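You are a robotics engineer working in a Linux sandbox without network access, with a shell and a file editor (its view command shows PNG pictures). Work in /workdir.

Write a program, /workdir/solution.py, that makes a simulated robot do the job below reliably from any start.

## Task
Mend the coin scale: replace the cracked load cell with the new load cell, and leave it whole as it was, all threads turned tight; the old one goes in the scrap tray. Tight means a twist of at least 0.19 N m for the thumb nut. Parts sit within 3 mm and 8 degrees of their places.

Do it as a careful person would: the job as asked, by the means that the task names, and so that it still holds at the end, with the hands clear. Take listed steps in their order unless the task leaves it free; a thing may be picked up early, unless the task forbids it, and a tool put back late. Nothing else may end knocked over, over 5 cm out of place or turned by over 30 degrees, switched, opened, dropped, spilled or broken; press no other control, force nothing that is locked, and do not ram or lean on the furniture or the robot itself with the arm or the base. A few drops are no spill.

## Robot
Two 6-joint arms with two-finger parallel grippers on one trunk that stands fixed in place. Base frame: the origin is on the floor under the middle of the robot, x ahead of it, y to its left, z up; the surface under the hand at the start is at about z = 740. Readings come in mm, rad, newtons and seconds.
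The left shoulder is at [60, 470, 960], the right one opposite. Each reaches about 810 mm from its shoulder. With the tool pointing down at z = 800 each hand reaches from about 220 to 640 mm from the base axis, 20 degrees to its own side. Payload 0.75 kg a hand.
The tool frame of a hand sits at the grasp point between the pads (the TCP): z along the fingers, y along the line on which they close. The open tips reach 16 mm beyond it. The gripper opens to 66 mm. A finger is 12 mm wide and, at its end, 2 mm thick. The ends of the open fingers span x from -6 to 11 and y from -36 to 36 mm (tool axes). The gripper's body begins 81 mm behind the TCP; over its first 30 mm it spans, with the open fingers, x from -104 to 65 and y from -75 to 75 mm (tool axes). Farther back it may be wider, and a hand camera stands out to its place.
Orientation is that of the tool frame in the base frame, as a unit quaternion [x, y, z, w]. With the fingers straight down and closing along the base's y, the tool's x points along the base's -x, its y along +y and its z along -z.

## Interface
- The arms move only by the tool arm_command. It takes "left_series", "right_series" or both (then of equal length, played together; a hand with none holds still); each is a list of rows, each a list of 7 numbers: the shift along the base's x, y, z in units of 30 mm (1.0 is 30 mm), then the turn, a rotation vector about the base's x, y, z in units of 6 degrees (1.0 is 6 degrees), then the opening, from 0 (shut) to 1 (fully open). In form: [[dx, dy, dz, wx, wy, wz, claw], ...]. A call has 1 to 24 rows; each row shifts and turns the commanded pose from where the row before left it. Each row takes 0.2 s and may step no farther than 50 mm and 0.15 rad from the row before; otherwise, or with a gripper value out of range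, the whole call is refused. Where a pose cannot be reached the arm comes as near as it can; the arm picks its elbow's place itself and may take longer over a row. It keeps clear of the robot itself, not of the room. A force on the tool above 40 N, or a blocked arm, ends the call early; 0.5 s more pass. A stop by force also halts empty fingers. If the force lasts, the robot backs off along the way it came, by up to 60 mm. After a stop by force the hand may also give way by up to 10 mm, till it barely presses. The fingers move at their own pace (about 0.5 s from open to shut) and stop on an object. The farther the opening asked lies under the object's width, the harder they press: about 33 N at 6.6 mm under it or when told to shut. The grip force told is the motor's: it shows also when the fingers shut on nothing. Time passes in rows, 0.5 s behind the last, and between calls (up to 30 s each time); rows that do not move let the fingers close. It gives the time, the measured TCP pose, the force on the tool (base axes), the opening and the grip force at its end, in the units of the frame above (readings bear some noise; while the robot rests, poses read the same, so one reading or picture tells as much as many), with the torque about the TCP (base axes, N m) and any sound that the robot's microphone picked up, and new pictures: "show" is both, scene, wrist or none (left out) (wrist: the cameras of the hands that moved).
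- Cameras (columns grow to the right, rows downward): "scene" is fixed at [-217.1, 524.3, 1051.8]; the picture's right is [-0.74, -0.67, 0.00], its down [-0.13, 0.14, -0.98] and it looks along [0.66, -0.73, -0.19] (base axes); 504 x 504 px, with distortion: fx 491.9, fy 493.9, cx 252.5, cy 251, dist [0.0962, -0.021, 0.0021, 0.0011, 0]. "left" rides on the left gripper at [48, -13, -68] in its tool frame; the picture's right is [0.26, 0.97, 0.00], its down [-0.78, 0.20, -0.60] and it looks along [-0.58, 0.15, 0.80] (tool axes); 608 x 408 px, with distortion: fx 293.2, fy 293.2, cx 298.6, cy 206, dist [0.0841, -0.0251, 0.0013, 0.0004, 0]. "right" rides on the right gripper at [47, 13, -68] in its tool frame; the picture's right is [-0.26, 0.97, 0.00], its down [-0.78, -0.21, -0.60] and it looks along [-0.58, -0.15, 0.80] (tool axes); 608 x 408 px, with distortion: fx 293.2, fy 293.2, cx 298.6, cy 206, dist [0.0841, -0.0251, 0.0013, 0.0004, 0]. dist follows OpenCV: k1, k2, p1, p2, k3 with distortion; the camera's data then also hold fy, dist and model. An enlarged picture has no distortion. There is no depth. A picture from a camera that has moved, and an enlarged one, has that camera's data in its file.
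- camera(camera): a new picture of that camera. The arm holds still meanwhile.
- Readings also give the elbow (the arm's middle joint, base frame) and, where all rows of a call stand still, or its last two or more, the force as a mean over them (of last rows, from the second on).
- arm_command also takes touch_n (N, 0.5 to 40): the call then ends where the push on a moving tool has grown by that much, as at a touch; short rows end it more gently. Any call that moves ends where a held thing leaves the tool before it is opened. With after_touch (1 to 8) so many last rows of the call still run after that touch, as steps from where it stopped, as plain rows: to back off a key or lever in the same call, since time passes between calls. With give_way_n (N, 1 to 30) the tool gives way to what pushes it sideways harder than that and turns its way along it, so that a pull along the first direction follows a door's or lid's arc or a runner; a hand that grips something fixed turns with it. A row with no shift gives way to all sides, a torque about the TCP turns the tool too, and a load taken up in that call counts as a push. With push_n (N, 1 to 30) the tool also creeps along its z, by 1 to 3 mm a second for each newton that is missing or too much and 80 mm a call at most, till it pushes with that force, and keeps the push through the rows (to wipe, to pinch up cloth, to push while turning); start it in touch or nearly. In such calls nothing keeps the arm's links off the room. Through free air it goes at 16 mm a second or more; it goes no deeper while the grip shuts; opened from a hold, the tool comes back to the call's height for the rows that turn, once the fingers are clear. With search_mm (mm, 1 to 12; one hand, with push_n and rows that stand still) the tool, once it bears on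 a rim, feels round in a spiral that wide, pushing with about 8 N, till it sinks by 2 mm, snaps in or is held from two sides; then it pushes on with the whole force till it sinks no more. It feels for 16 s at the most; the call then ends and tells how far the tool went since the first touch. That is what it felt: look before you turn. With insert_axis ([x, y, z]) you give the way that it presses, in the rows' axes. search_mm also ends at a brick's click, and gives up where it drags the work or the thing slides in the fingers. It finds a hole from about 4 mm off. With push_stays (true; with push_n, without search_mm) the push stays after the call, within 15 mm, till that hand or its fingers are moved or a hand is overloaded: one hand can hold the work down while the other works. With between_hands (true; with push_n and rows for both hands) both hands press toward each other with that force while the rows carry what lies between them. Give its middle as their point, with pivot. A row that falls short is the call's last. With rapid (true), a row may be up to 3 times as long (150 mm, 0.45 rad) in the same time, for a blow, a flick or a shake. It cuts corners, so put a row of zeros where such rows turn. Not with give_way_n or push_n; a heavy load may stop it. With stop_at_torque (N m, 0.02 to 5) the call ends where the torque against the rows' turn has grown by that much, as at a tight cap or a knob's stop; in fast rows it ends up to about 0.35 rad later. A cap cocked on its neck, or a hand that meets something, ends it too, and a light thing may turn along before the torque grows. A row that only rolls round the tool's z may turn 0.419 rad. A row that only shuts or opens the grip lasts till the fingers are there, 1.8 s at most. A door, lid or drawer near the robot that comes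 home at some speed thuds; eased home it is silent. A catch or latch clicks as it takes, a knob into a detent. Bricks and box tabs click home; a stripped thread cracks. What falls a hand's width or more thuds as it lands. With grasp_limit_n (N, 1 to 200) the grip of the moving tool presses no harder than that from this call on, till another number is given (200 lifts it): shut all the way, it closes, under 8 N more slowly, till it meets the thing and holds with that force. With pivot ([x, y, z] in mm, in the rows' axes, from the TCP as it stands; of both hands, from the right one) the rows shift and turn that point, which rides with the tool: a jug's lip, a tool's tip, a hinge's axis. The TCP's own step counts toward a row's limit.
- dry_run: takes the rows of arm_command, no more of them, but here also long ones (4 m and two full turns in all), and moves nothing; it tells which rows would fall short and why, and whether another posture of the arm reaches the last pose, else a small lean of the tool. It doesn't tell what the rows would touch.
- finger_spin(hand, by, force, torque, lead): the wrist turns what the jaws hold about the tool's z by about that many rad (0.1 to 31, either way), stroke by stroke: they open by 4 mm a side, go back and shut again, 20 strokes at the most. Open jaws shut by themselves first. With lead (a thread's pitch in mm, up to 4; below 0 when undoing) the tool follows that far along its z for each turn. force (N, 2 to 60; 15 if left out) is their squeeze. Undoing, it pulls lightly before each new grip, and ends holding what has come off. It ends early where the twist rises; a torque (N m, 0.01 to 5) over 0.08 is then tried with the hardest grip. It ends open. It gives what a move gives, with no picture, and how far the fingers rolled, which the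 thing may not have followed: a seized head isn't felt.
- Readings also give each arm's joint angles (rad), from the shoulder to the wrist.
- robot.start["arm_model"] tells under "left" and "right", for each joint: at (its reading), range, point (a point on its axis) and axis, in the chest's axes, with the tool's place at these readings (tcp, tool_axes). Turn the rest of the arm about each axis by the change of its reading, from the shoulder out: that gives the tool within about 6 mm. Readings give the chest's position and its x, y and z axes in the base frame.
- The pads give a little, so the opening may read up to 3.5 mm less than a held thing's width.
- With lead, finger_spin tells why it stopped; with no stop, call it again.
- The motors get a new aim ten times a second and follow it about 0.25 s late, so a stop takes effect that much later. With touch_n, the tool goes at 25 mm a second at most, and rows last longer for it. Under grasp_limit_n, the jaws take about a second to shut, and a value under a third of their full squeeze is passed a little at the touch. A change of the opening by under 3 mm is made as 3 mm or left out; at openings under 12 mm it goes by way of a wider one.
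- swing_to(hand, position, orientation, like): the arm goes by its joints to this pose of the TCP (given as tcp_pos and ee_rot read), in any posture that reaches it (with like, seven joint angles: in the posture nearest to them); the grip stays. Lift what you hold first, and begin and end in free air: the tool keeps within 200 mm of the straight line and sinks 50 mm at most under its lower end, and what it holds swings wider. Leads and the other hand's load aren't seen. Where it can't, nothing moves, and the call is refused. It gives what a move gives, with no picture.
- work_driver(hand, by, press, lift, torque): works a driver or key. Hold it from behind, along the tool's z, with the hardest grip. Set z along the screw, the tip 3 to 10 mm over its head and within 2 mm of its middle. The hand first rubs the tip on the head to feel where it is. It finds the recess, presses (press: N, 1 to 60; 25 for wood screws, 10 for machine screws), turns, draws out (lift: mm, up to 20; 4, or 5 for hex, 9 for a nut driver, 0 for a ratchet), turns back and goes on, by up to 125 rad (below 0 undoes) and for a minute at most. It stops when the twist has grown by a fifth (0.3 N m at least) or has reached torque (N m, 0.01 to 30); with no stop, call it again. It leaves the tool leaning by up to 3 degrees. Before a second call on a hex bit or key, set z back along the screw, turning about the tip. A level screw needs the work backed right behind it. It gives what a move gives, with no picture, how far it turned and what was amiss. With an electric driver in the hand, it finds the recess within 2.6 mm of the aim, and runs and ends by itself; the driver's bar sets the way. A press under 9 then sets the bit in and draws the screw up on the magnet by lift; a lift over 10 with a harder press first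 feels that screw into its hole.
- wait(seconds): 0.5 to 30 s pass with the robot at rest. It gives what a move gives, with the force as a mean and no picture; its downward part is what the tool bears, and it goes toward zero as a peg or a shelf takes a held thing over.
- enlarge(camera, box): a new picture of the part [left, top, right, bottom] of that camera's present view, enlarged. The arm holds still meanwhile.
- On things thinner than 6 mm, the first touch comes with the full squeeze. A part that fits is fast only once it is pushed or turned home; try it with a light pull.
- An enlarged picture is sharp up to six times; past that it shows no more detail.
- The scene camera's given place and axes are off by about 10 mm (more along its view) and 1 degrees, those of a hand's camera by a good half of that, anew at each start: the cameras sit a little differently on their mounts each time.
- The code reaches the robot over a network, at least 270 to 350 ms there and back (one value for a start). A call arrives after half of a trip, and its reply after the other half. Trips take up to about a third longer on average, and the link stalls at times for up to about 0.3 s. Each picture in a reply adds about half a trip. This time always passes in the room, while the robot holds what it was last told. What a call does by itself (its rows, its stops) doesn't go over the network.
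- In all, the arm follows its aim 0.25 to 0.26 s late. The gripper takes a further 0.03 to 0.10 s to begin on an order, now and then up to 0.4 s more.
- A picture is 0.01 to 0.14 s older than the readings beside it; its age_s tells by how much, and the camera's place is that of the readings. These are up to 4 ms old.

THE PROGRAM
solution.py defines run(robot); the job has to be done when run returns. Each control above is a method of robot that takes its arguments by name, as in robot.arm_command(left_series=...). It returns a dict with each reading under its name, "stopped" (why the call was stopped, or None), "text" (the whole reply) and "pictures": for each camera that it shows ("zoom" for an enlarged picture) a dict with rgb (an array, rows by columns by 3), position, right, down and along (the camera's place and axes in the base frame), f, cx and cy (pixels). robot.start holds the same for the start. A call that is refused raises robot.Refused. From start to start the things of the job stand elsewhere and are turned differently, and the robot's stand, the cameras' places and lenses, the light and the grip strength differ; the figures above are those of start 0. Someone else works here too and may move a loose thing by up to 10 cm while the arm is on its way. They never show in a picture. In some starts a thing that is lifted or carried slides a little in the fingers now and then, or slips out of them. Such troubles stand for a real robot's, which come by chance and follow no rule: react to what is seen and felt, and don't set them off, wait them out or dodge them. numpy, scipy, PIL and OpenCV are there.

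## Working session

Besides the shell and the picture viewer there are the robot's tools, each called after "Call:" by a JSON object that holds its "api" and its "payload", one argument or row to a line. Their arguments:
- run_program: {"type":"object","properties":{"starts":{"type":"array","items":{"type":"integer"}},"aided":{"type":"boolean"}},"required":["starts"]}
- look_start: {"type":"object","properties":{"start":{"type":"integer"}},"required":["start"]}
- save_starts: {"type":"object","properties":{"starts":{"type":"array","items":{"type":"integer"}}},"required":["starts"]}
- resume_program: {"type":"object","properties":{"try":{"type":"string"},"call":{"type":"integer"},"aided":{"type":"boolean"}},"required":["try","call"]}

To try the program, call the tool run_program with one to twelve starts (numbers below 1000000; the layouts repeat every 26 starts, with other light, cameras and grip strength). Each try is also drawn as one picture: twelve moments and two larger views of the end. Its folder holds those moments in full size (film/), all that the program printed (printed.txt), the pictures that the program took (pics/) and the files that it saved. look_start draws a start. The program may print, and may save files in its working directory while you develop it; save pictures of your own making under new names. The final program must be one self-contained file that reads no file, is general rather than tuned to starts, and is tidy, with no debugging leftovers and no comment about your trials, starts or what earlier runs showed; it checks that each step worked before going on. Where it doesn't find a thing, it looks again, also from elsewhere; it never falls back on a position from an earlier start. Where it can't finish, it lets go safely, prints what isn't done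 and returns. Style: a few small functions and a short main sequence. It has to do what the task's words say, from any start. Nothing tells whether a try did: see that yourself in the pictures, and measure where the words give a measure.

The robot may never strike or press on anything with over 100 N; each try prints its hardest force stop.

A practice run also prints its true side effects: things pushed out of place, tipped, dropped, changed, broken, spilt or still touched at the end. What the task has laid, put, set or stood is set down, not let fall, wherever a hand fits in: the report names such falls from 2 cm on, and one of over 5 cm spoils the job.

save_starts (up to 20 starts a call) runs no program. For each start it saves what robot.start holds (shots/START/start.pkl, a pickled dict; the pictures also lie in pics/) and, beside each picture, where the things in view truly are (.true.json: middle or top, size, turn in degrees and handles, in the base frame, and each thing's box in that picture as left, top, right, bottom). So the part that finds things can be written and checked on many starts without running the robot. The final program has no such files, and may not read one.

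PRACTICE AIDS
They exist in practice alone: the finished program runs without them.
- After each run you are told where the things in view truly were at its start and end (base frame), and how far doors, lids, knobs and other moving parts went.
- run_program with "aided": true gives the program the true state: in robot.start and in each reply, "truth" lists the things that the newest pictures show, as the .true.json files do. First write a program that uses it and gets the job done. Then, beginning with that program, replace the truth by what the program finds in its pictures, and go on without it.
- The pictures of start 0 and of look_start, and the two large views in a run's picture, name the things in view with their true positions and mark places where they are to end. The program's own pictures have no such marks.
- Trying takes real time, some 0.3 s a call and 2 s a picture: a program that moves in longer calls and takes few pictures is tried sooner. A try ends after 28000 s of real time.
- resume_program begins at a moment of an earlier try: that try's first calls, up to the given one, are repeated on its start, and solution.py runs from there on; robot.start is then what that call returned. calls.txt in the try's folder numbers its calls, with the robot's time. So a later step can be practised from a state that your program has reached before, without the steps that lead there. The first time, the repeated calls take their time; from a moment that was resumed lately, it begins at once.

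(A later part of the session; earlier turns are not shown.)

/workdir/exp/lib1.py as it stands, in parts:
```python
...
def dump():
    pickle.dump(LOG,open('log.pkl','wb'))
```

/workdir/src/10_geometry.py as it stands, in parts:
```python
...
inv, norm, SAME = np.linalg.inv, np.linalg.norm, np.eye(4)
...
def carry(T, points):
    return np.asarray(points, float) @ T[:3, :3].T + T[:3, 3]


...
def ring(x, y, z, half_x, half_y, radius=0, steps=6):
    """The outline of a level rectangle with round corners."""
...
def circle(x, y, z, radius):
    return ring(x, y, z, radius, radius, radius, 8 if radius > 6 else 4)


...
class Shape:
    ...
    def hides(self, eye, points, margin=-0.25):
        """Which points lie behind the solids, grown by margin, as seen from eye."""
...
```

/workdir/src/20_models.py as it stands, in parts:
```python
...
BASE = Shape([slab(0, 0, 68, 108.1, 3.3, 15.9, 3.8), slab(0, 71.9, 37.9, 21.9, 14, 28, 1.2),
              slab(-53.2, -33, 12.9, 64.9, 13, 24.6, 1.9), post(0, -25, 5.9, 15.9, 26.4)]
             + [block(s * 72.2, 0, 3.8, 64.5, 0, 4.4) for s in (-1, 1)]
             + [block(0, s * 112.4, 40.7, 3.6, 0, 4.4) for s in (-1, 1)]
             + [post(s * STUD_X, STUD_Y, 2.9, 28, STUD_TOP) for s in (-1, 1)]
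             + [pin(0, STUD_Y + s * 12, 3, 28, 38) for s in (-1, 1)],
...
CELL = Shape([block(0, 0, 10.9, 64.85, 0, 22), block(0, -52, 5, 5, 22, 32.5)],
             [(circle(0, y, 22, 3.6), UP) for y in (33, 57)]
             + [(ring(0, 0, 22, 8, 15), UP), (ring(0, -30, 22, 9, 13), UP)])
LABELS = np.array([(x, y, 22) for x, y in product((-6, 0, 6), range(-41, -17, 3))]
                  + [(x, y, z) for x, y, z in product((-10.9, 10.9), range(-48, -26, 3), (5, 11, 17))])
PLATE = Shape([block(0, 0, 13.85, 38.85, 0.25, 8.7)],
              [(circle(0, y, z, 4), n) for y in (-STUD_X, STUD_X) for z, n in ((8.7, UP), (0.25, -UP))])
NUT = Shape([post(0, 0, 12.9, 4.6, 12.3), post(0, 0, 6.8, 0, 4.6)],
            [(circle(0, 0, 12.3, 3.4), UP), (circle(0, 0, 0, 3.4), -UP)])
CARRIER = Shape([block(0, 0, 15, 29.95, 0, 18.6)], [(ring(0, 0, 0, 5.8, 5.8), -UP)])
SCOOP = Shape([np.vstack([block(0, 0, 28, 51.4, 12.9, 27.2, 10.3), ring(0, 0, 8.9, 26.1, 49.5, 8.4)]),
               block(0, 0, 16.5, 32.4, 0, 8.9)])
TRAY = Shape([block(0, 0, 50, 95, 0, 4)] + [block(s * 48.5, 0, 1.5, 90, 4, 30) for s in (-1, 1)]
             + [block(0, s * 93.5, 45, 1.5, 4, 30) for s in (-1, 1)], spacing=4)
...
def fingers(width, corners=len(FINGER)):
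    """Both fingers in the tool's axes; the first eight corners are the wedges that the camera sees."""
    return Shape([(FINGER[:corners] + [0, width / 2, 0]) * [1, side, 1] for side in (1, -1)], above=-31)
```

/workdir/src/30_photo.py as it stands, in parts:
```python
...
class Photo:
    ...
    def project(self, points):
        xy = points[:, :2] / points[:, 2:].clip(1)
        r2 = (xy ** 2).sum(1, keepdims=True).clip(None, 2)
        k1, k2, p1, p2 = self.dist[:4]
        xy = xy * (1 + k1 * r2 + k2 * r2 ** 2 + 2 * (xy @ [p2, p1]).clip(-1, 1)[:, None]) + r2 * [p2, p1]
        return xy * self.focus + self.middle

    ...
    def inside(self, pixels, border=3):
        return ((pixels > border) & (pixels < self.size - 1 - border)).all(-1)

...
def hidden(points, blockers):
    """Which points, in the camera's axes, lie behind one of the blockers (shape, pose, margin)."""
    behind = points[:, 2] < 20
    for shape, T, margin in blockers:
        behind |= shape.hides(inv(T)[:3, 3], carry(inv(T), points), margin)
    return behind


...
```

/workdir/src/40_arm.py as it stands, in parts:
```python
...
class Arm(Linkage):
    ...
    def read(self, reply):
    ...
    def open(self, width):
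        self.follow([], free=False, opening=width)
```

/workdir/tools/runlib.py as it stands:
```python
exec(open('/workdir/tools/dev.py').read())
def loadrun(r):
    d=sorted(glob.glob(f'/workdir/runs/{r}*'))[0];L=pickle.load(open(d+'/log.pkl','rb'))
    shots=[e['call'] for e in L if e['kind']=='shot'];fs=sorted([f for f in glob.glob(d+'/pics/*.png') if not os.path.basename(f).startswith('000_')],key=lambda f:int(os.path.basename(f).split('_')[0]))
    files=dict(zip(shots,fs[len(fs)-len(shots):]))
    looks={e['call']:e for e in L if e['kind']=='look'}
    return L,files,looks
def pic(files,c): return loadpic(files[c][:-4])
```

View /workdir/tmp/a.png

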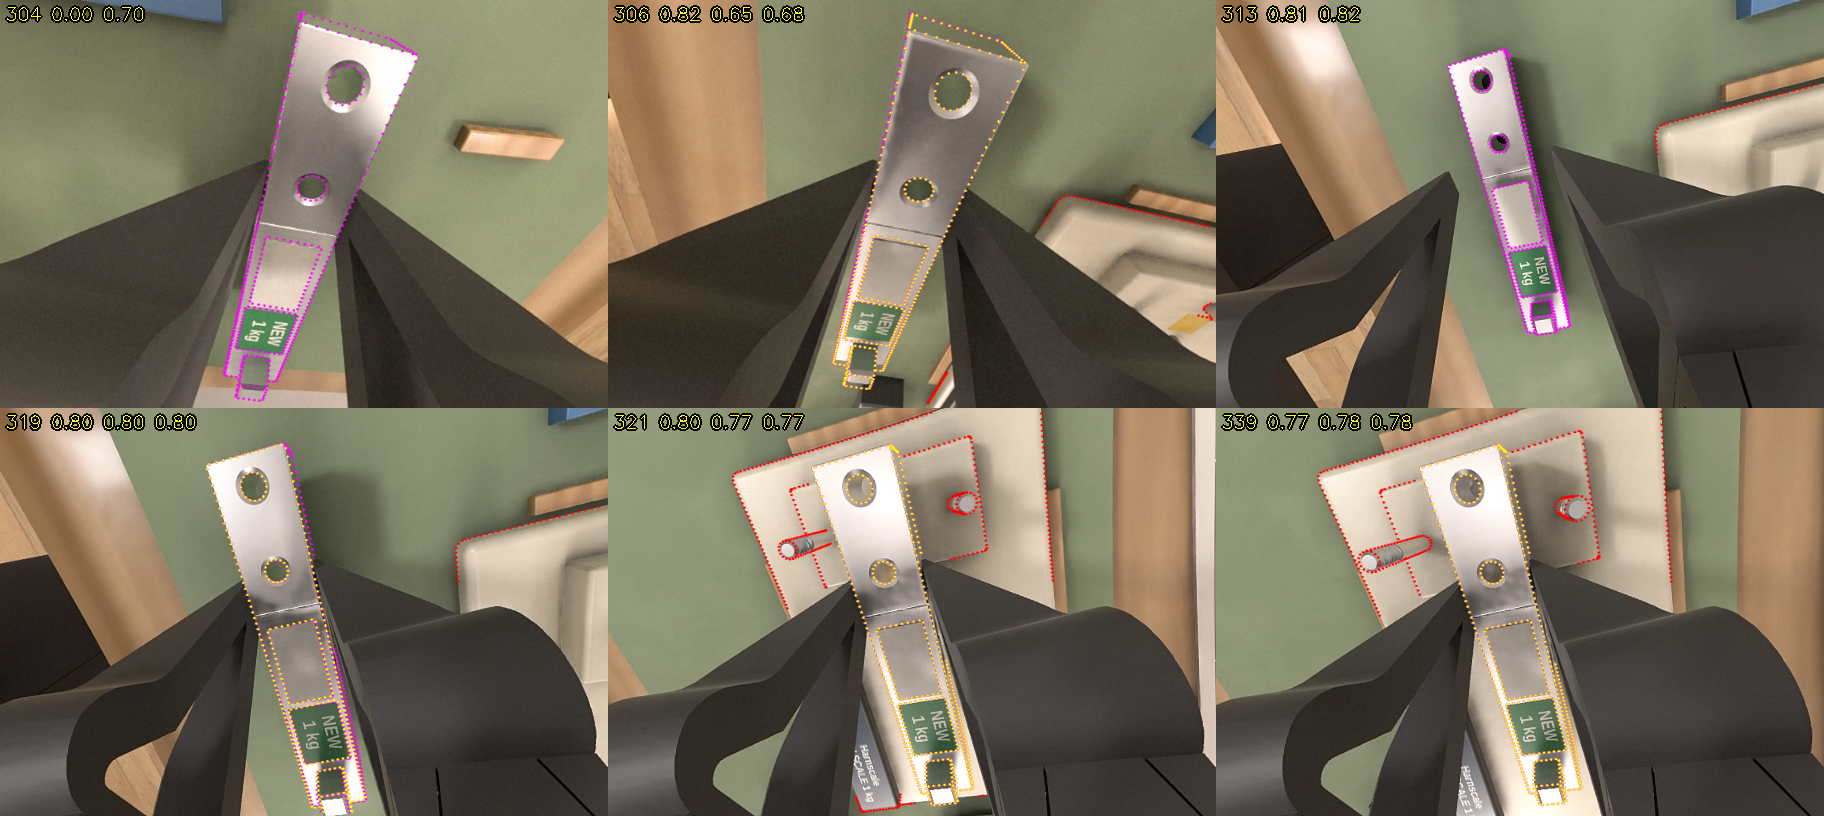

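```bash
cd /workdir && grep -nE "^\[(22[0-9]|23[0-9]) " runs/024_start46/log.txt | grep -vE "scale (left|right) share" | cut -c1-210 | tail -32;  grep -nE "^\[(22[4-9]|23[0-4]) " runs/024_start43/log.txt | grep -vE "scale (left|right) share" | cut -c1-210 | tail -22; N=3 python3 tools/show.py 024_start46 228-237; cp tmp/a.png tmp/b.png; N=3 python3 tools/show.py 024_start43 227-233;  python3 - <<'EOF'
import cv2,numpy as np
a=cv2.imread('/workdir/tmp/b.png');b=cv2.imread('/workdir/tmp/a.png');cv2.imwrite('/workdir/tmp/a.png',np.vstack([a,b]))
EOF
```

```text
426:[221 547s] SWING -100 step 12 down 0.0 -> yaw 259.7 off [-1.57 -0.64  2.48 -0.22  0.21  0.  ]
428:[222 547s]   spot thumb nut  True share 0.75 n 116 moved [ 0.31  0.64 -0.19  1.97  0.32  0.  ] at [28.28 72.85 65.1   1.97  0.32  0.  ]
429:[222 547s] HEIGHT 6.30 True yaw 259.7200974377435
430:[223 550s] move left 4 to [28.9  77.16 86.62] err [ 0.75 -0.2  -0.41  0.1   0.06 -0.08] bend 0.54 F [-9.2  7.5  0.4] M [-0.01 -0.07  0.04] w 37.4  
431:[224 554s] move left 12 to [22.63 71.75 85.03] err [ 1.33  0.56  1.17 -0.28 -0.06 -0.02] bend 0.61 F [-4.7  9.5  2.1] M [-0.02  0.   -0.08] w 24.2 {'opening': 0} 
432:[224 554s] SWING 100 step 9 down 1.5 -> yaw 359.9 off [ 1.22  0.3  -0.4  -0.25 -0.1  -0.  ]
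434:[225 554s]   spot thumb nut  True share 0.63 n 87 moved [ 0.04  0.04  0.47 -0.88  1.01  0.  ] at [27.93 71.95 65.57 -0.88  1.01  0.  ]
435:[225 554s] HEIGHT 6.77 True yaw 359.90955627690266
436:[226 558s] move left 9 to [29.06 77.39 86.16] err [ 0.65  0.46 -0.49  0.02 -0.06  0.2 ] bend 0.57 F [-8.9  6.5  0.9] M [ 0.02 -0.04  0.05] w 38.2 {'opening': np.float64(38.0)} 
437:[226 558s] SWING -100 step 12 down 0.0 -> yaw 260.3 off [ 0.82  0.66 -1.39 -0.16 -0.26 -0.  ]
439:[227 558s]   spot thumb nut  True share 0.68 n 121 moved [ 0.27  0.7  -0.17  1.97  0.71 -0.  ] at [28.19 72.91 65.4   1.97  0.71 -0.  ]
440:[227 558s] HEIGHT 6.60 True yaw 260.25741885636273
441:[228 562s] move left 12 to [22.98 71.94 84.16] err [ 0.08  0.18  2.59  0.    0.01 -0.29] bend 0.61 F [-8.3 12.6  4.4] M [ 0.01  0.01 -0.04] w 24.6 {'opening': 0} 
442:[228 562s] SWING 100 step 9 down 1.5 -> yaw 359.6 off [ 0.32  0.09 -0.14  0.11 -0.07  0.  ]
444:[229 562s]   spot thumb nut  True share 0.69 n 101 moved [ 0.05 -0.12  0.49 -1.22  1.82  0.  ] at [27.86 71.75 65.89 -1.22  1.82  0.  ]
445:[229 562s] HEIGHT 7.09 True yaw 359.6358459886837
446:[230 567s] move left 9 to [28.98 77.32 86.76] err [ 0.02  1.07  0.67  0.04 -0.16 -0.02] bend 0.56 F [-7.5  8.   0.2] M [ 0.01 -0.06  0.01] w 37.8 {'opening': np.float64(38.0)} 
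447:[230 567s] SWING -100 step 12 down 0.0 -> yaw 259.9 off [ 0.08  1.21  0.05  0.   -0.23  0.  ]
449:[231 567s]   spot thumb nut  True share 0.69 n 121 moved [ 0.42  0.59 -0.54  1.97  0.36 -0.  ] at [28.38 72.8  65.35  1.97  0.36 -0.  ]
450:[231 567s] HEIGHT 6.55 True yaw 259.9112193841653
451:[232 569s] move left 1 to [28.87 77.33 86.36] err [-1.12 -0.33 -2.21  0.15  0.59 -0.38] bend 0.55 F [-9.3  8.1  0.9] M [-0.01 -0.08  0.07] w 37.8  
452:[233 571s] move left 5 to [28.91 77.16 86.91] err [-1.    0.29 -0.03  0.17 -0.11 -0.18] bend 0.55 F [-7.9  7.7  1.1] M [ 0.01  0.03 -0.08] w 37.8  
453:[234 574s] move left 9 to [23.17 73.85 86.31] err [ 0.92  0.15  2.84 -0.49 -0.2  -0.05] bend 0.85 F [-7.3  7.4  2. ] M [-0.01 -0.01 -0.09] w 24.6 {'opening': 0} 
454:[234 574s] SWING 76 step 9 down 1.5 -> yaw 335.9 off [ 0.89 -0.15  2.3  -0.47 -0.28  0.  ]
456:[235 574s]   spot thumb nut  True share 0.61 n 95 moved [-0.11  0.16  0.38 -0.28  1.57  0.  ] at [27.72 72.13 65.73 -0.28  1.57  0.  ]
457:[235 574s] HEIGHT 6.93 True yaw 335.8608358840426
458:[236 577s] move left 4 to [ 24.23  74.   104.1 ] err [-0.75  0.61  0.04 -0.17 -0.03  0.13] bend 0.85 F [ 1.2  0.8 -3.9] M [-0.06 -0.05  0.07] w 24.6  
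460:[237 577s]   spot thumb nut held True share 0.70 n 103 moved [ 0.35 -0.62 -2.01  0.76  3.79 -0.26] at [ 24.47  72.47  83.11  -1.22   3.68 -24.19]
461:[238 582s] arm_command {} -> left joints allow a turn about the tool's z of: [2.618, -3.316] | stopped in row 15 (left hand): the held thing left the tool; the commanded pose is now the measured one
462:[238 582s] move left 30 to [ 53.55 202.87  51.08] err [-16.41 -73.97  34.39  15.87   2.38  49.68] bend 0.83 F [-1.8  1.1  1.5] M [-0.04 -0.05  0.04] w 0.0  stopped in row 15 (left hand): the held thing left
463:[238 582s] TROUBLE the thumb nut is not in the fingers ['set_down', 'hover', 'travel', 'check_move', 'check_grip', 'lose', '_tr1']
464:[239 584s] move left 3 to [ 37.13 128.9  115.46] err [-0.86  0.68 -2.48  0.19  0.4   0.17] bend 0.79 F [-0.3 -0.5 -3.8] M [-0.06 -0.01 -0.05] w 10.1 {'opening': 10.0} 
437:[224 542s] move right 12 to [28.86 66.78 83.83] err [-0.05  1.49  2.03 -0.03 -0.26 -0.14] bend 0.53 F [-8.9 -6.4  1.8] M [-0.05 -0.02 -0.04] w 24.5 {'opening': 0} 
438:[224 542s] SWING 100 step 9 down 1.5 -> yaw 99.9 off [-0.09  1.45 -0.63  0.14 -0.3   0.  ]
440:[225 542s]   spot thumb nut  True share 0.67 n 91 moved [ 0.21 -0.14  0.81  0.18 -0.01 -0.  ] at [28.21 71.88 65.81  0.18 -0.01 -0.  ]
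441:[225 542s] HEIGHT 7.01 True yaw 99.89754920353828
442:[226 546s] move right 9 to [22.65 72.03 85.89] err [-0.07  0.1  -0.07  0.07 -0.11  0.06] bend 0.62 F [-6.3 -9.1  1.2] M [0.   0.05 0.04] w 38.4 {'opening': np.float64(38.0)} 
443:[226 546s] SWING -100 step 12 down 0.0 -> yaw 0.0 off [-0.17  0.13 -1.49  0.2  -0.08  0.  ]
445:[227 546s]   spot thumb nut  True share 0.67 n 118 moved [-0.05  0.47 -0.73 -0.24 -0.76 -0.  ] at [28.03 72.44 65.09 -0.24 -0.76 -0.  ]
446:[227 546s] HEIGHT 6.29 True yaw 0.006732218223289186
447:[228 550s] move right 9 to [26.93 66.94 84.28] err [-0.03  0.28  1.02  0.07 -0.05 -0.21] bend 0.81 F [-9.1 -7.5  2.2] M [-0.01 -0.02 -0.03] w 24.2 {'opening': 0} 
448:[228 550s] SWING 76 step 9 down 1.5 -> yaw 75.8 off [ 0.19  0.32 -1.28  0.18 -0.03 -0.  ]
450:[229 550s]   spot thumb nut  True share 0.71 n 94 moved [ 0.   -0.02  0.62  0.1  -0.04 -0.  ] at [28.01 71.99 65.7   0.1  -0.04 -0.  ]
451:[229 550s] HEIGHT 6.90 True yaw 75.78905498278748
452:[230 552s] move right 4 to [ 27.    67.17 100.41] err [ 0.69  0.26  1.68  0.28 -0.21 -0.2 ] bend 0.80 F [ 1.1  0.2 -2.9] M [ 0.04 -0.04  0.04] w 24.2  
454:[231 552s]   spot thumb nut held True share 0.69 n 103 moved [ 0.85  0.88 -3.1  -0.63  4.15  0.18] at [27.01 69.6  84.59  0.56  3.9  75.64]
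455:[232 560s] move right 24 to [  45.68 -274.52   47.25] err [-2.06 -1.46 -1.75 -0.24  0.57 -0.19] bend 1.34 F [-4.4 -0.7  1. ] M [-0.02  0.07  0.02] w 24.2  
457:[233 560s]   spot thumb nut held True share 0.71 n 106 moved [-0.1   0.81  0.16 -0.07  0.27 -0.03] at [  42.78 -273.62   27.82   -0.2     0.03  109.75]
458:[234 563s] arm_command {} -> right joints allow a turn about the tool's z of: [5.236, -0.873] | stopped in row 5 (right hand): the held thing left the tool; the commanded pose is now the measured one
459:[234 563s] move right 5 to [  45.66 -274.36   14.58] err [ 1.8  -2.71 10.39  0.36 -0.43 -0.07] bend 1.33 F [2.  0.  0.1] M [ 0.03 -0.1  -0.03] w 0.0  stopped in row 5 (right hand): the held thing left the t
460:[234 563s] TROUBLE the thumb nut is not in the fingers ['park', 'set_down', 'lower', 'release', 'check_grip', 'lose', '_tr1']
```

View /workdir/tmp/a.png

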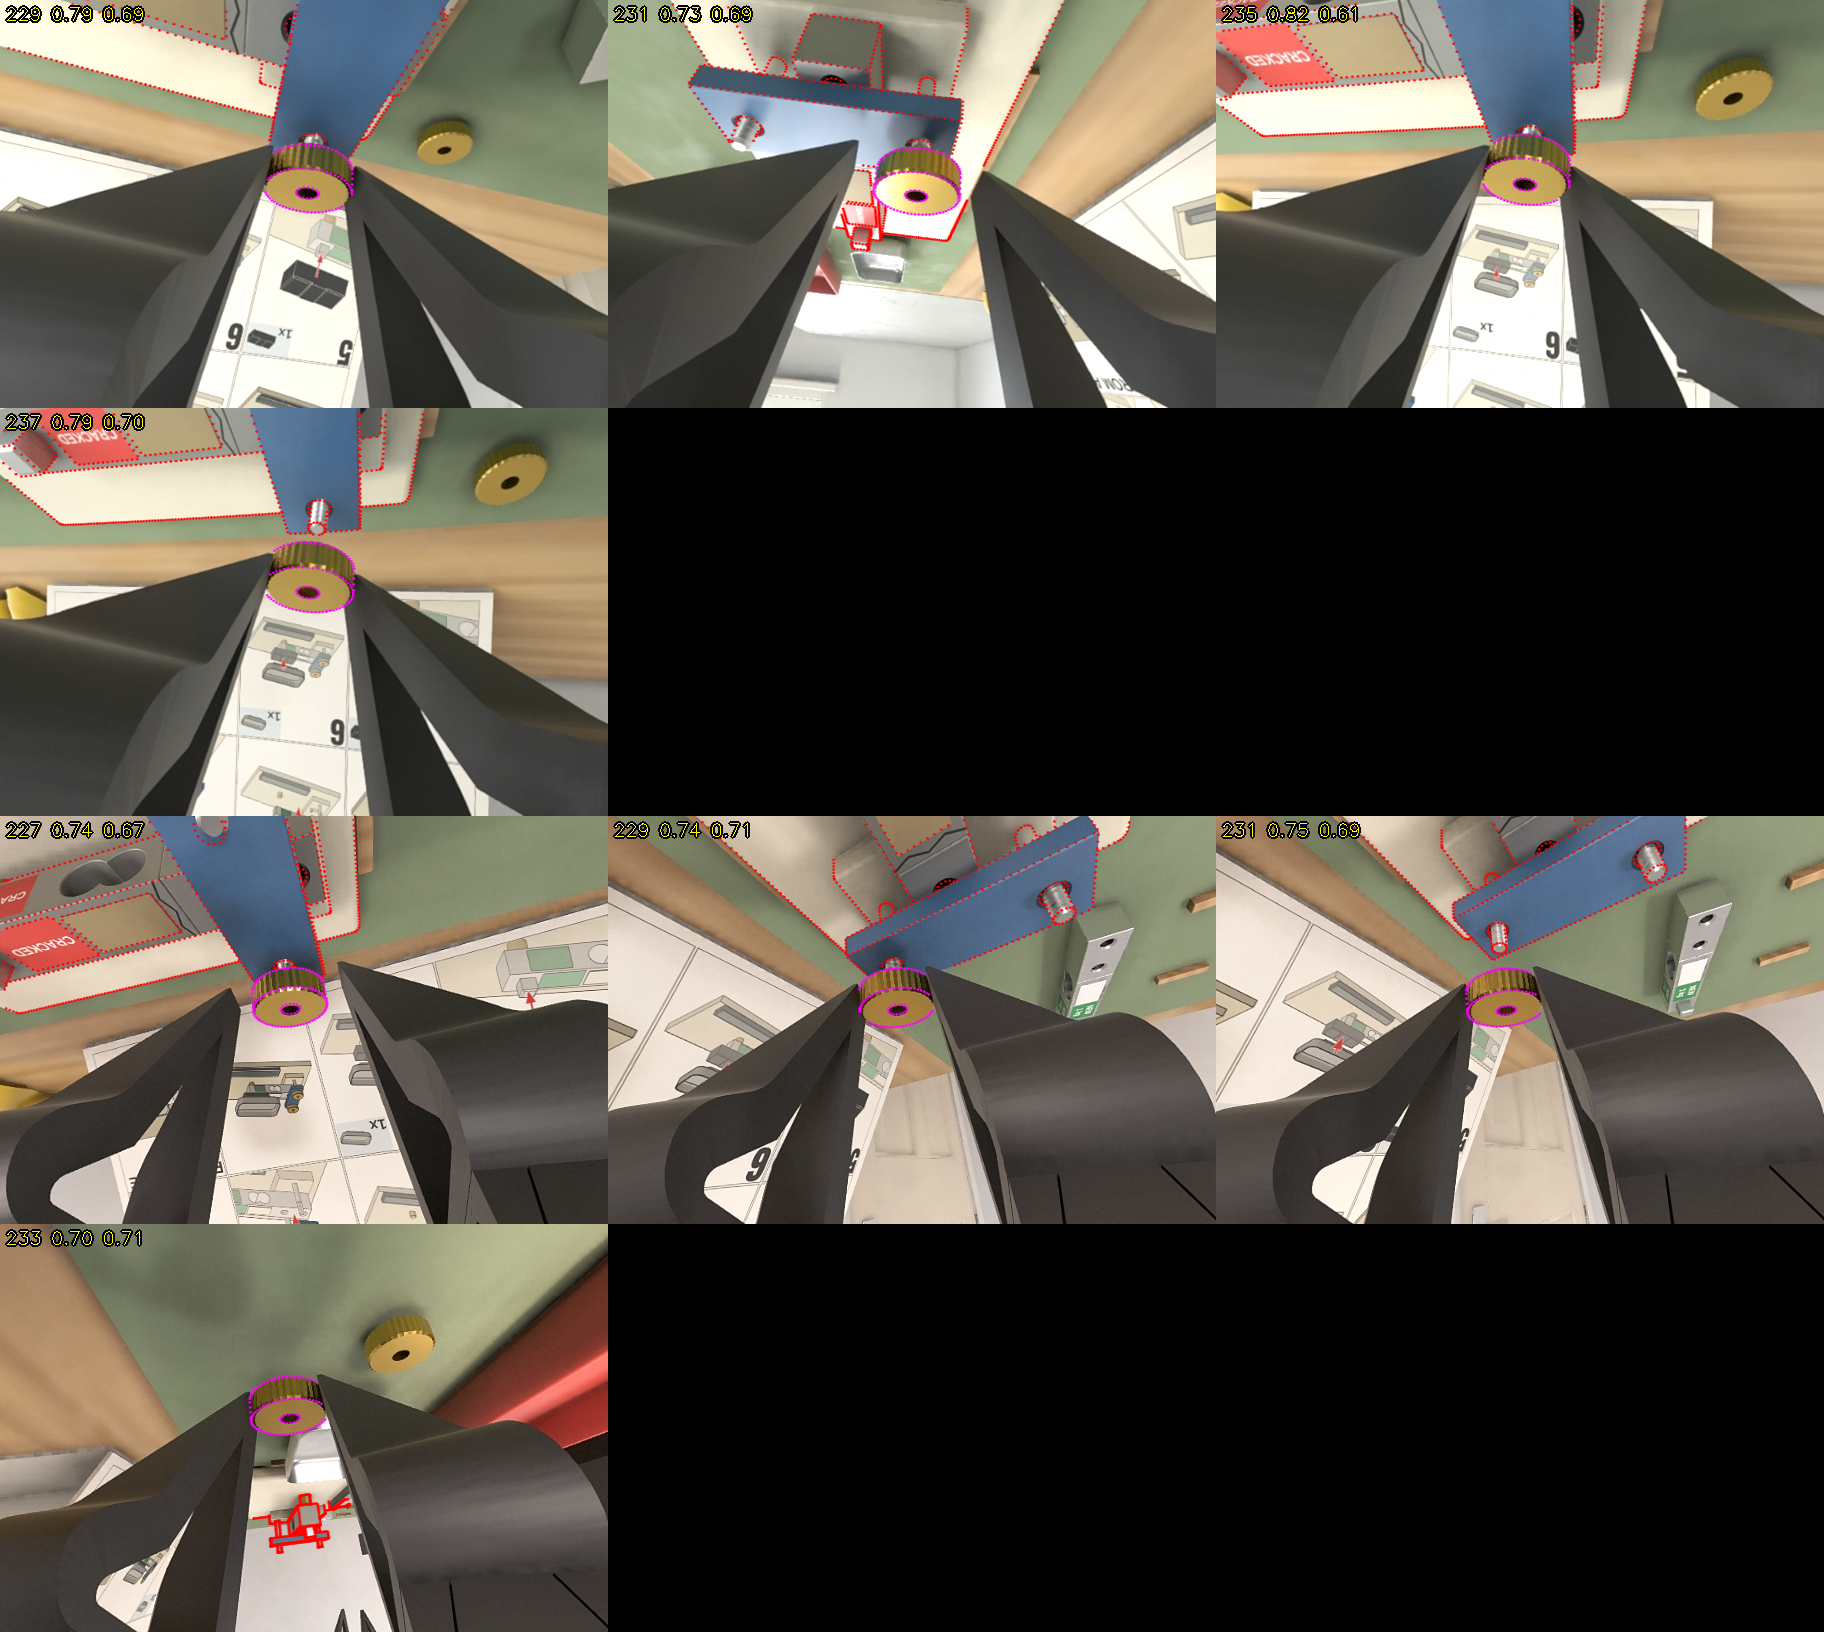

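```bash
cd /workdir && cp -r src old/src_f && cat > tmp/col.py <<'EOF'
exec(open('/workdir/tools/runlib.py').read())
import collections
rng=np.random.default_rng(0)
pts={'thumb nut':np.vstack([circle(0,0,12.4,8),circle(0,0,8.4,13)]),'clamp plate':ring(0,0,9,10,12,8),'scoop carrier':ring(0,0,19,10,24,9),'coin scoop':ring(0,0,24,14,30,12),'new load cell':LABELS,'cracked load cell':LABELS}
shapes={'thumb nut':NUT,'clamp plate':PLATE,'scoop carrier':CARRIER,'coin scoop':SCOOP,'new load cell':CELL,'cracked load cell':CELL,'scrap tray':TRAY}
out=collections.defaultdict(list)
for r in ['024_start41','024_start43','024_start44','024_start46','020_start40','020_start42','020_start45','020_start48','020_start49','020_start50','020_start51','019_start13','019_start3','019_start22','019_start14']:
    L,files,looks=loadrun(r);cs=[c for c in sorted(looks) if c>45 and c<420];per=collections.defaultdict(list)
    for c in rng.choice(cs,min(25,len(cs)),replace=False):
        e=looks[c];ph=pic(files,c);V=e['view']
        bl=[(fingers(round(e['width'])),e['mount'],2.0),(BASE,V,-1)]
        th=[(n,(e['mount'] if h else V)@P) for n,P,h,s in e['things'] if P is not None and (not h or h==e['hand'])]
        for i,(n,T) in enumerate(th):
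            if n not in pts: continue
            p=pts[n];p=p[~shapes[n].hides(inv(T)[:3,3],p)];P=carry(T,p);px=ph.project(P)
            ok=ph.inside(px)&~hidden(P,bl+[(shapes[m],Q,0.3) for j,(m,Q) in enumerate(th) if j!=i])&(P[:,2]<300)
            u,v=px[ok].round().astype(int).T;per[n]+=list(ph.tint[v,u])
        P=carry(V,[(x,y,-9) for x in (-230,-210) for y in range(-300,300,20)]+[(112,y,-9) for y in range(-300,300,10)]);px=ph.project(P);ok=ph.inside(px)&~hidden(P,bl+[(shapes[m],Q,3) for m,Q in th])&(P[:,2]<350)
        u,v=px[ok].round().astype(int).T;per['wood']+=list(ph.tint[v,u])
    for n in per: out[n].append((r,np.array(per[n])))
pickle.dump(dict(out),open('/workdir/tmp/col.pkl','wb'))
for n in out:
    print(n)
    for r,a in out[n]:
        if len(a)>10: print('  ',r,len(a),*[np.percentile(a[:,k],[10,50,90]) for k in range(3)])
EOF
python3 tmp/col.py 2>&1 | awk '/^[a-z]/{c=0} {c++; if(c<=12)print}' | cut -c1-130
```

```text
cracked load cell
   024_start41 316 [-0.95 -0.36 -0.07] [0.08 0.12 0.18] [-0.86 -0.28  0.05]
   024_start43 319 [-1.11 -0.99 -0.34] [0.05 0.12 0.15] [-0.74 -0.51  0.27]
   024_start44 282 [-1.08 -0.68 -0.07] [0.08 0.13 0.18] [-0.87 -0.29  0.07]
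   024_start46 415 [-0.7  -0.09 -0.04] [0.04 0.08 0.18] [-0.23  0.08  0.4 ]
   020_start40 395 [-0.79 -0.12 -0.06] [0.04 0.1  0.17] [-0.27 -0.02  0.27]
   020_start42 445 [-0.93 -0.34 -0.07] [0.07 0.12 0.17] [-0.67 -0.11  0.12]
   020_start45 426 [-1.1  -0.81 -0.06] [0.07 0.14 0.18] [-0.82 -0.36  0.1 ]
   020_start48 182 [-0.96 -0.4  -0.06] [0.07 0.13 0.19] [-0.43  0.01  0.34]
   020_start49 270 [-0.97 -0.39 -0.07] [0.08 0.11 0.18] [-0.64 -0.13  0.15]
   020_start50 291 [-1.03 -0.62 -0.08] [0.09 0.14 0.2 ] [-0.69 -0.37  0.04]
   020_start51 102 [-0.99 -0.31 -0.07] [0.08 0.11 0.18] [-0.74 -0.35 -0.08]
new load cell
   024_start41 156 [0.1  0.45 0.58] [0.17 0.41 0.47] [-0.26 -0.02  0.31]
   024_start43 341 [-0.08  0.05  0.31] [0.11 0.17 0.3 ] [-0.44 -0.03  0.26]
   024_start44 127 [0.07 0.31 0.6 ] [0.19 0.29 0.46] [-0.34  0.05  0.35]
   024_start46 228 [-0.04  0.16  0.63] [0.09 0.18 0.48] [-0.26  0.12  0.47]
   020_start40 231 [-0.06  0.11  0.56] [0.13 0.27 0.45] [-0.35  0.19  0.45]
   020_start42 123 [-0.02  0.32  0.56] [0.1  0.34 0.44] [-0.12  0.15  0.35]
   020_start45 258 [0.03 0.24 0.6 ] [0.05 0.27 0.45] [-0.33  0.08  0.45]
   020_start48 456 [-0.06  0.19  0.59] [0.14 0.24 0.48] [-0.12  0.27  0.54]
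   020_start49 89 [0.1  0.46 0.56] [0.17 0.4  0.43] [-0.21  0.21  0.52]
   020_start50 225 [0.02 0.23 0.58] [0.16 0.27 0.46] [-0.54 -0.13  0.25]
   020_start51 364 [-0.09  0.25  0.59] [0.13 0.28 0.47] [-0.58  0.22  0.64]
clamp plate
   024_start41 294 [0.17 0.32 0.38] [-0.31 -0.27 -0.18] [-0.65 -0.41 -0.23]
   024_start43 344 [0.25 0.31 0.34] [-0.3  -0.28 -0.24] [-0.59 -0.38 -0.15]
   024_start44 281 [0.2  0.31 0.39] [-0.29 -0.25 -0.2 ] [-0.51 -0.32 -0.09]
   024_start46 387 [0.08 0.15 0.36] [-0.29 -0.14 -0.07] [-0.37 -0.04  0.22]
   020_start40 487 [0.17 0.31 0.38] [-0.31 -0.27 -0.2 ] [-0.49 -0.22 -0.12]
   020_start42 383 [0.14 0.33 0.37] [-0.31 -0.29 -0.17] [-0.5  -0.28 -0.16]
   020_start45 255 [0.19 0.35 0.4 ] [-0.3  -0.27 -0.19] [-0.66 -0.32 -0.13]
   020_start48 404 [0.21 0.32 0.36] [-0.29 -0.26 -0.2 ] [-0.56 -0.33  0.06]
   020_start49 354 [0.24 0.35 0.39] [-0.31 -0.29 -0.21] [-0.58 -0.36 -0.2 ]
   020_start50 250 [0.25 0.32 0.36] [-0.29 -0.25 -0.21] [-0.55 -0.36 -0.19]
   020_start51 339 [0.17 0.31 0.37] [-0.31 -0.26 -0.19] [-0.57 -0.21 -0.06]
thumb nut
   024_start41 1263 [-0.26 -0.23 -0.04] [0.41 0.77 0.85] [-0.77 -0.26  0.06]
   024_start43 905 [-0.26 -0.24 -0.07] [0.44 0.72 0.8 ] [-0.57 -0.01  0.07]
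   024_start44 875 [-0.27 -0.19  0.01] [0.21 0.7  0.81] [-0.76 -0.13  0.44]
   024_start46 1421 [-0.27 -0.18 -0.01] [0.22 0.72 0.94] [-0.58  0.12  0.39]
   020_start40 1670 [-0.26 -0.24 -0.02] [0.34 0.77 0.81] [-0.66 -0.18  0.28]
   020_start42 1574 [-0.27 -0.24 -0.08] [0.49 0.77 0.84] [-0.69 -0.18  0.26]
   020_start45 855 [-0.24 -0.21  0.01] [0.26 0.73 0.78] [-0.71 -0.24  0.03]
   020_start48 1804 [-0.27 -0.22 -0.02] [0.3  0.7  0.81] [-0.61 -0.16  0.27]
   020_start49 841 [-0.27 -0.21  0.01] [0.13 0.73 0.82] [-0.66 -0.06  0.42]
   020_start50 1040 [-0.27 -0.23 -0.01] [0.3  0.76 0.82] [-0.72 -0.18  0.06]
   020_start51 1045 [-0.27 -0.24 -0.03] [0.35 0.77 0.84] [-0.73 -0.17  0.17]
scoop carrier
   024_start41 70 [-0.06 -0.03 -0.01] [0.02 0.04 0.07] [-1.07 -0.78 -0.43]
   024_start43 17 [-0.01 -0.01 -0.  ] [0.02 0.02 0.03] [-0.24 -0.21 -0.12]
   024_start44 154 [-0.04 -0.02  0.03] [0.01 0.04 0.06] [-0.77 -0.52 -0.27]
   024_start46 112 [-0.02 -0.01  0.  ] [0.01 0.03 0.05] [-0.66  0.25  0.35]
   020_start40 28 [-0.05 -0.04 -0.03] [0.02 0.03 0.04] [-0.7  -0.53 -0.28]
   020_start42 42 [-0.02 -0.01 -0.  ] [0.   0.02 0.02] [-0.98 -0.74 -0.7 ]
   020_start45 110 [-0.04 -0.02 -0.  ] [-0.01  0.02  0.05] [-0.87 -0.64 -0.28]
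   020_start48 280 [-0.04 -0.02 -0.  ] [-0.01  0.02  0.04] [-0.82 -0.69 -0.5 ]
   020_start49 216 [-0.04 -0.02 -0.01] [0.03 0.04 0.05] [-0.91 -0.75 -0.25]
   020_start50 196 [-0.04 -0.03 -0.02] [0.02 0.04 0.05] [-0.95 -0.63 -0.41]
   020_start51 52 [-0.05 -0.04 -0.01] [0.02 0.05 0.07] [-0.83 -0.62 -0.53]
coin scoop
wood
   024_start41 305 [-0.25 -0.23 -0.2 ] [0.32 0.36 0.39] [-0.04  0.08  0.17]
   024_start43 449 [-0.25 -0.14 -0.06] [0.29 0.31 0.34] [-0.16 -0.05  0.05]
   024_start44 605 [-0.25 -0.22  0.01] [0.31 0.36 0.41] [-0.01  0.24  0.43]
   024_start46 341 [-0.25 -0.22 -0.19] [0.33 0.35 0.39] [-0.05  0.09  0.29]
   020_start40 338 [-0.26 -0.23 -0.17] [0.28 0.34 0.39] [-0.1   0.03  0.22]
   020_start42 262 [-0.28 -0.25 -0.22] [0.31 0.36 0.39] [-0.01  0.06  0.26]
   020_start45 528 [-0.26 -0.23 -0.12] [0.25 0.35 0.39] [-0.1   0.2   0.42]
   020_start48 292 [-0.27 -0.24 -0.2 ] [0.31 0.36 0.39] [-0.06  0.07  0.26]
   020_start49 276 [-0.26 -0.24 -0.2 ] [0.3  0.36 0.4 ] [-0.1   0.07  0.24]
   020_start50 617 [-0.26 -0.23 -0.08] [0.28 0.34 0.38] [-0.14  0.04  0.23]
   020_start51 406 [-0.27 -0.24 -0.13] [0.28 0.35 0.39] [-0.09  0.06  0.26]
```

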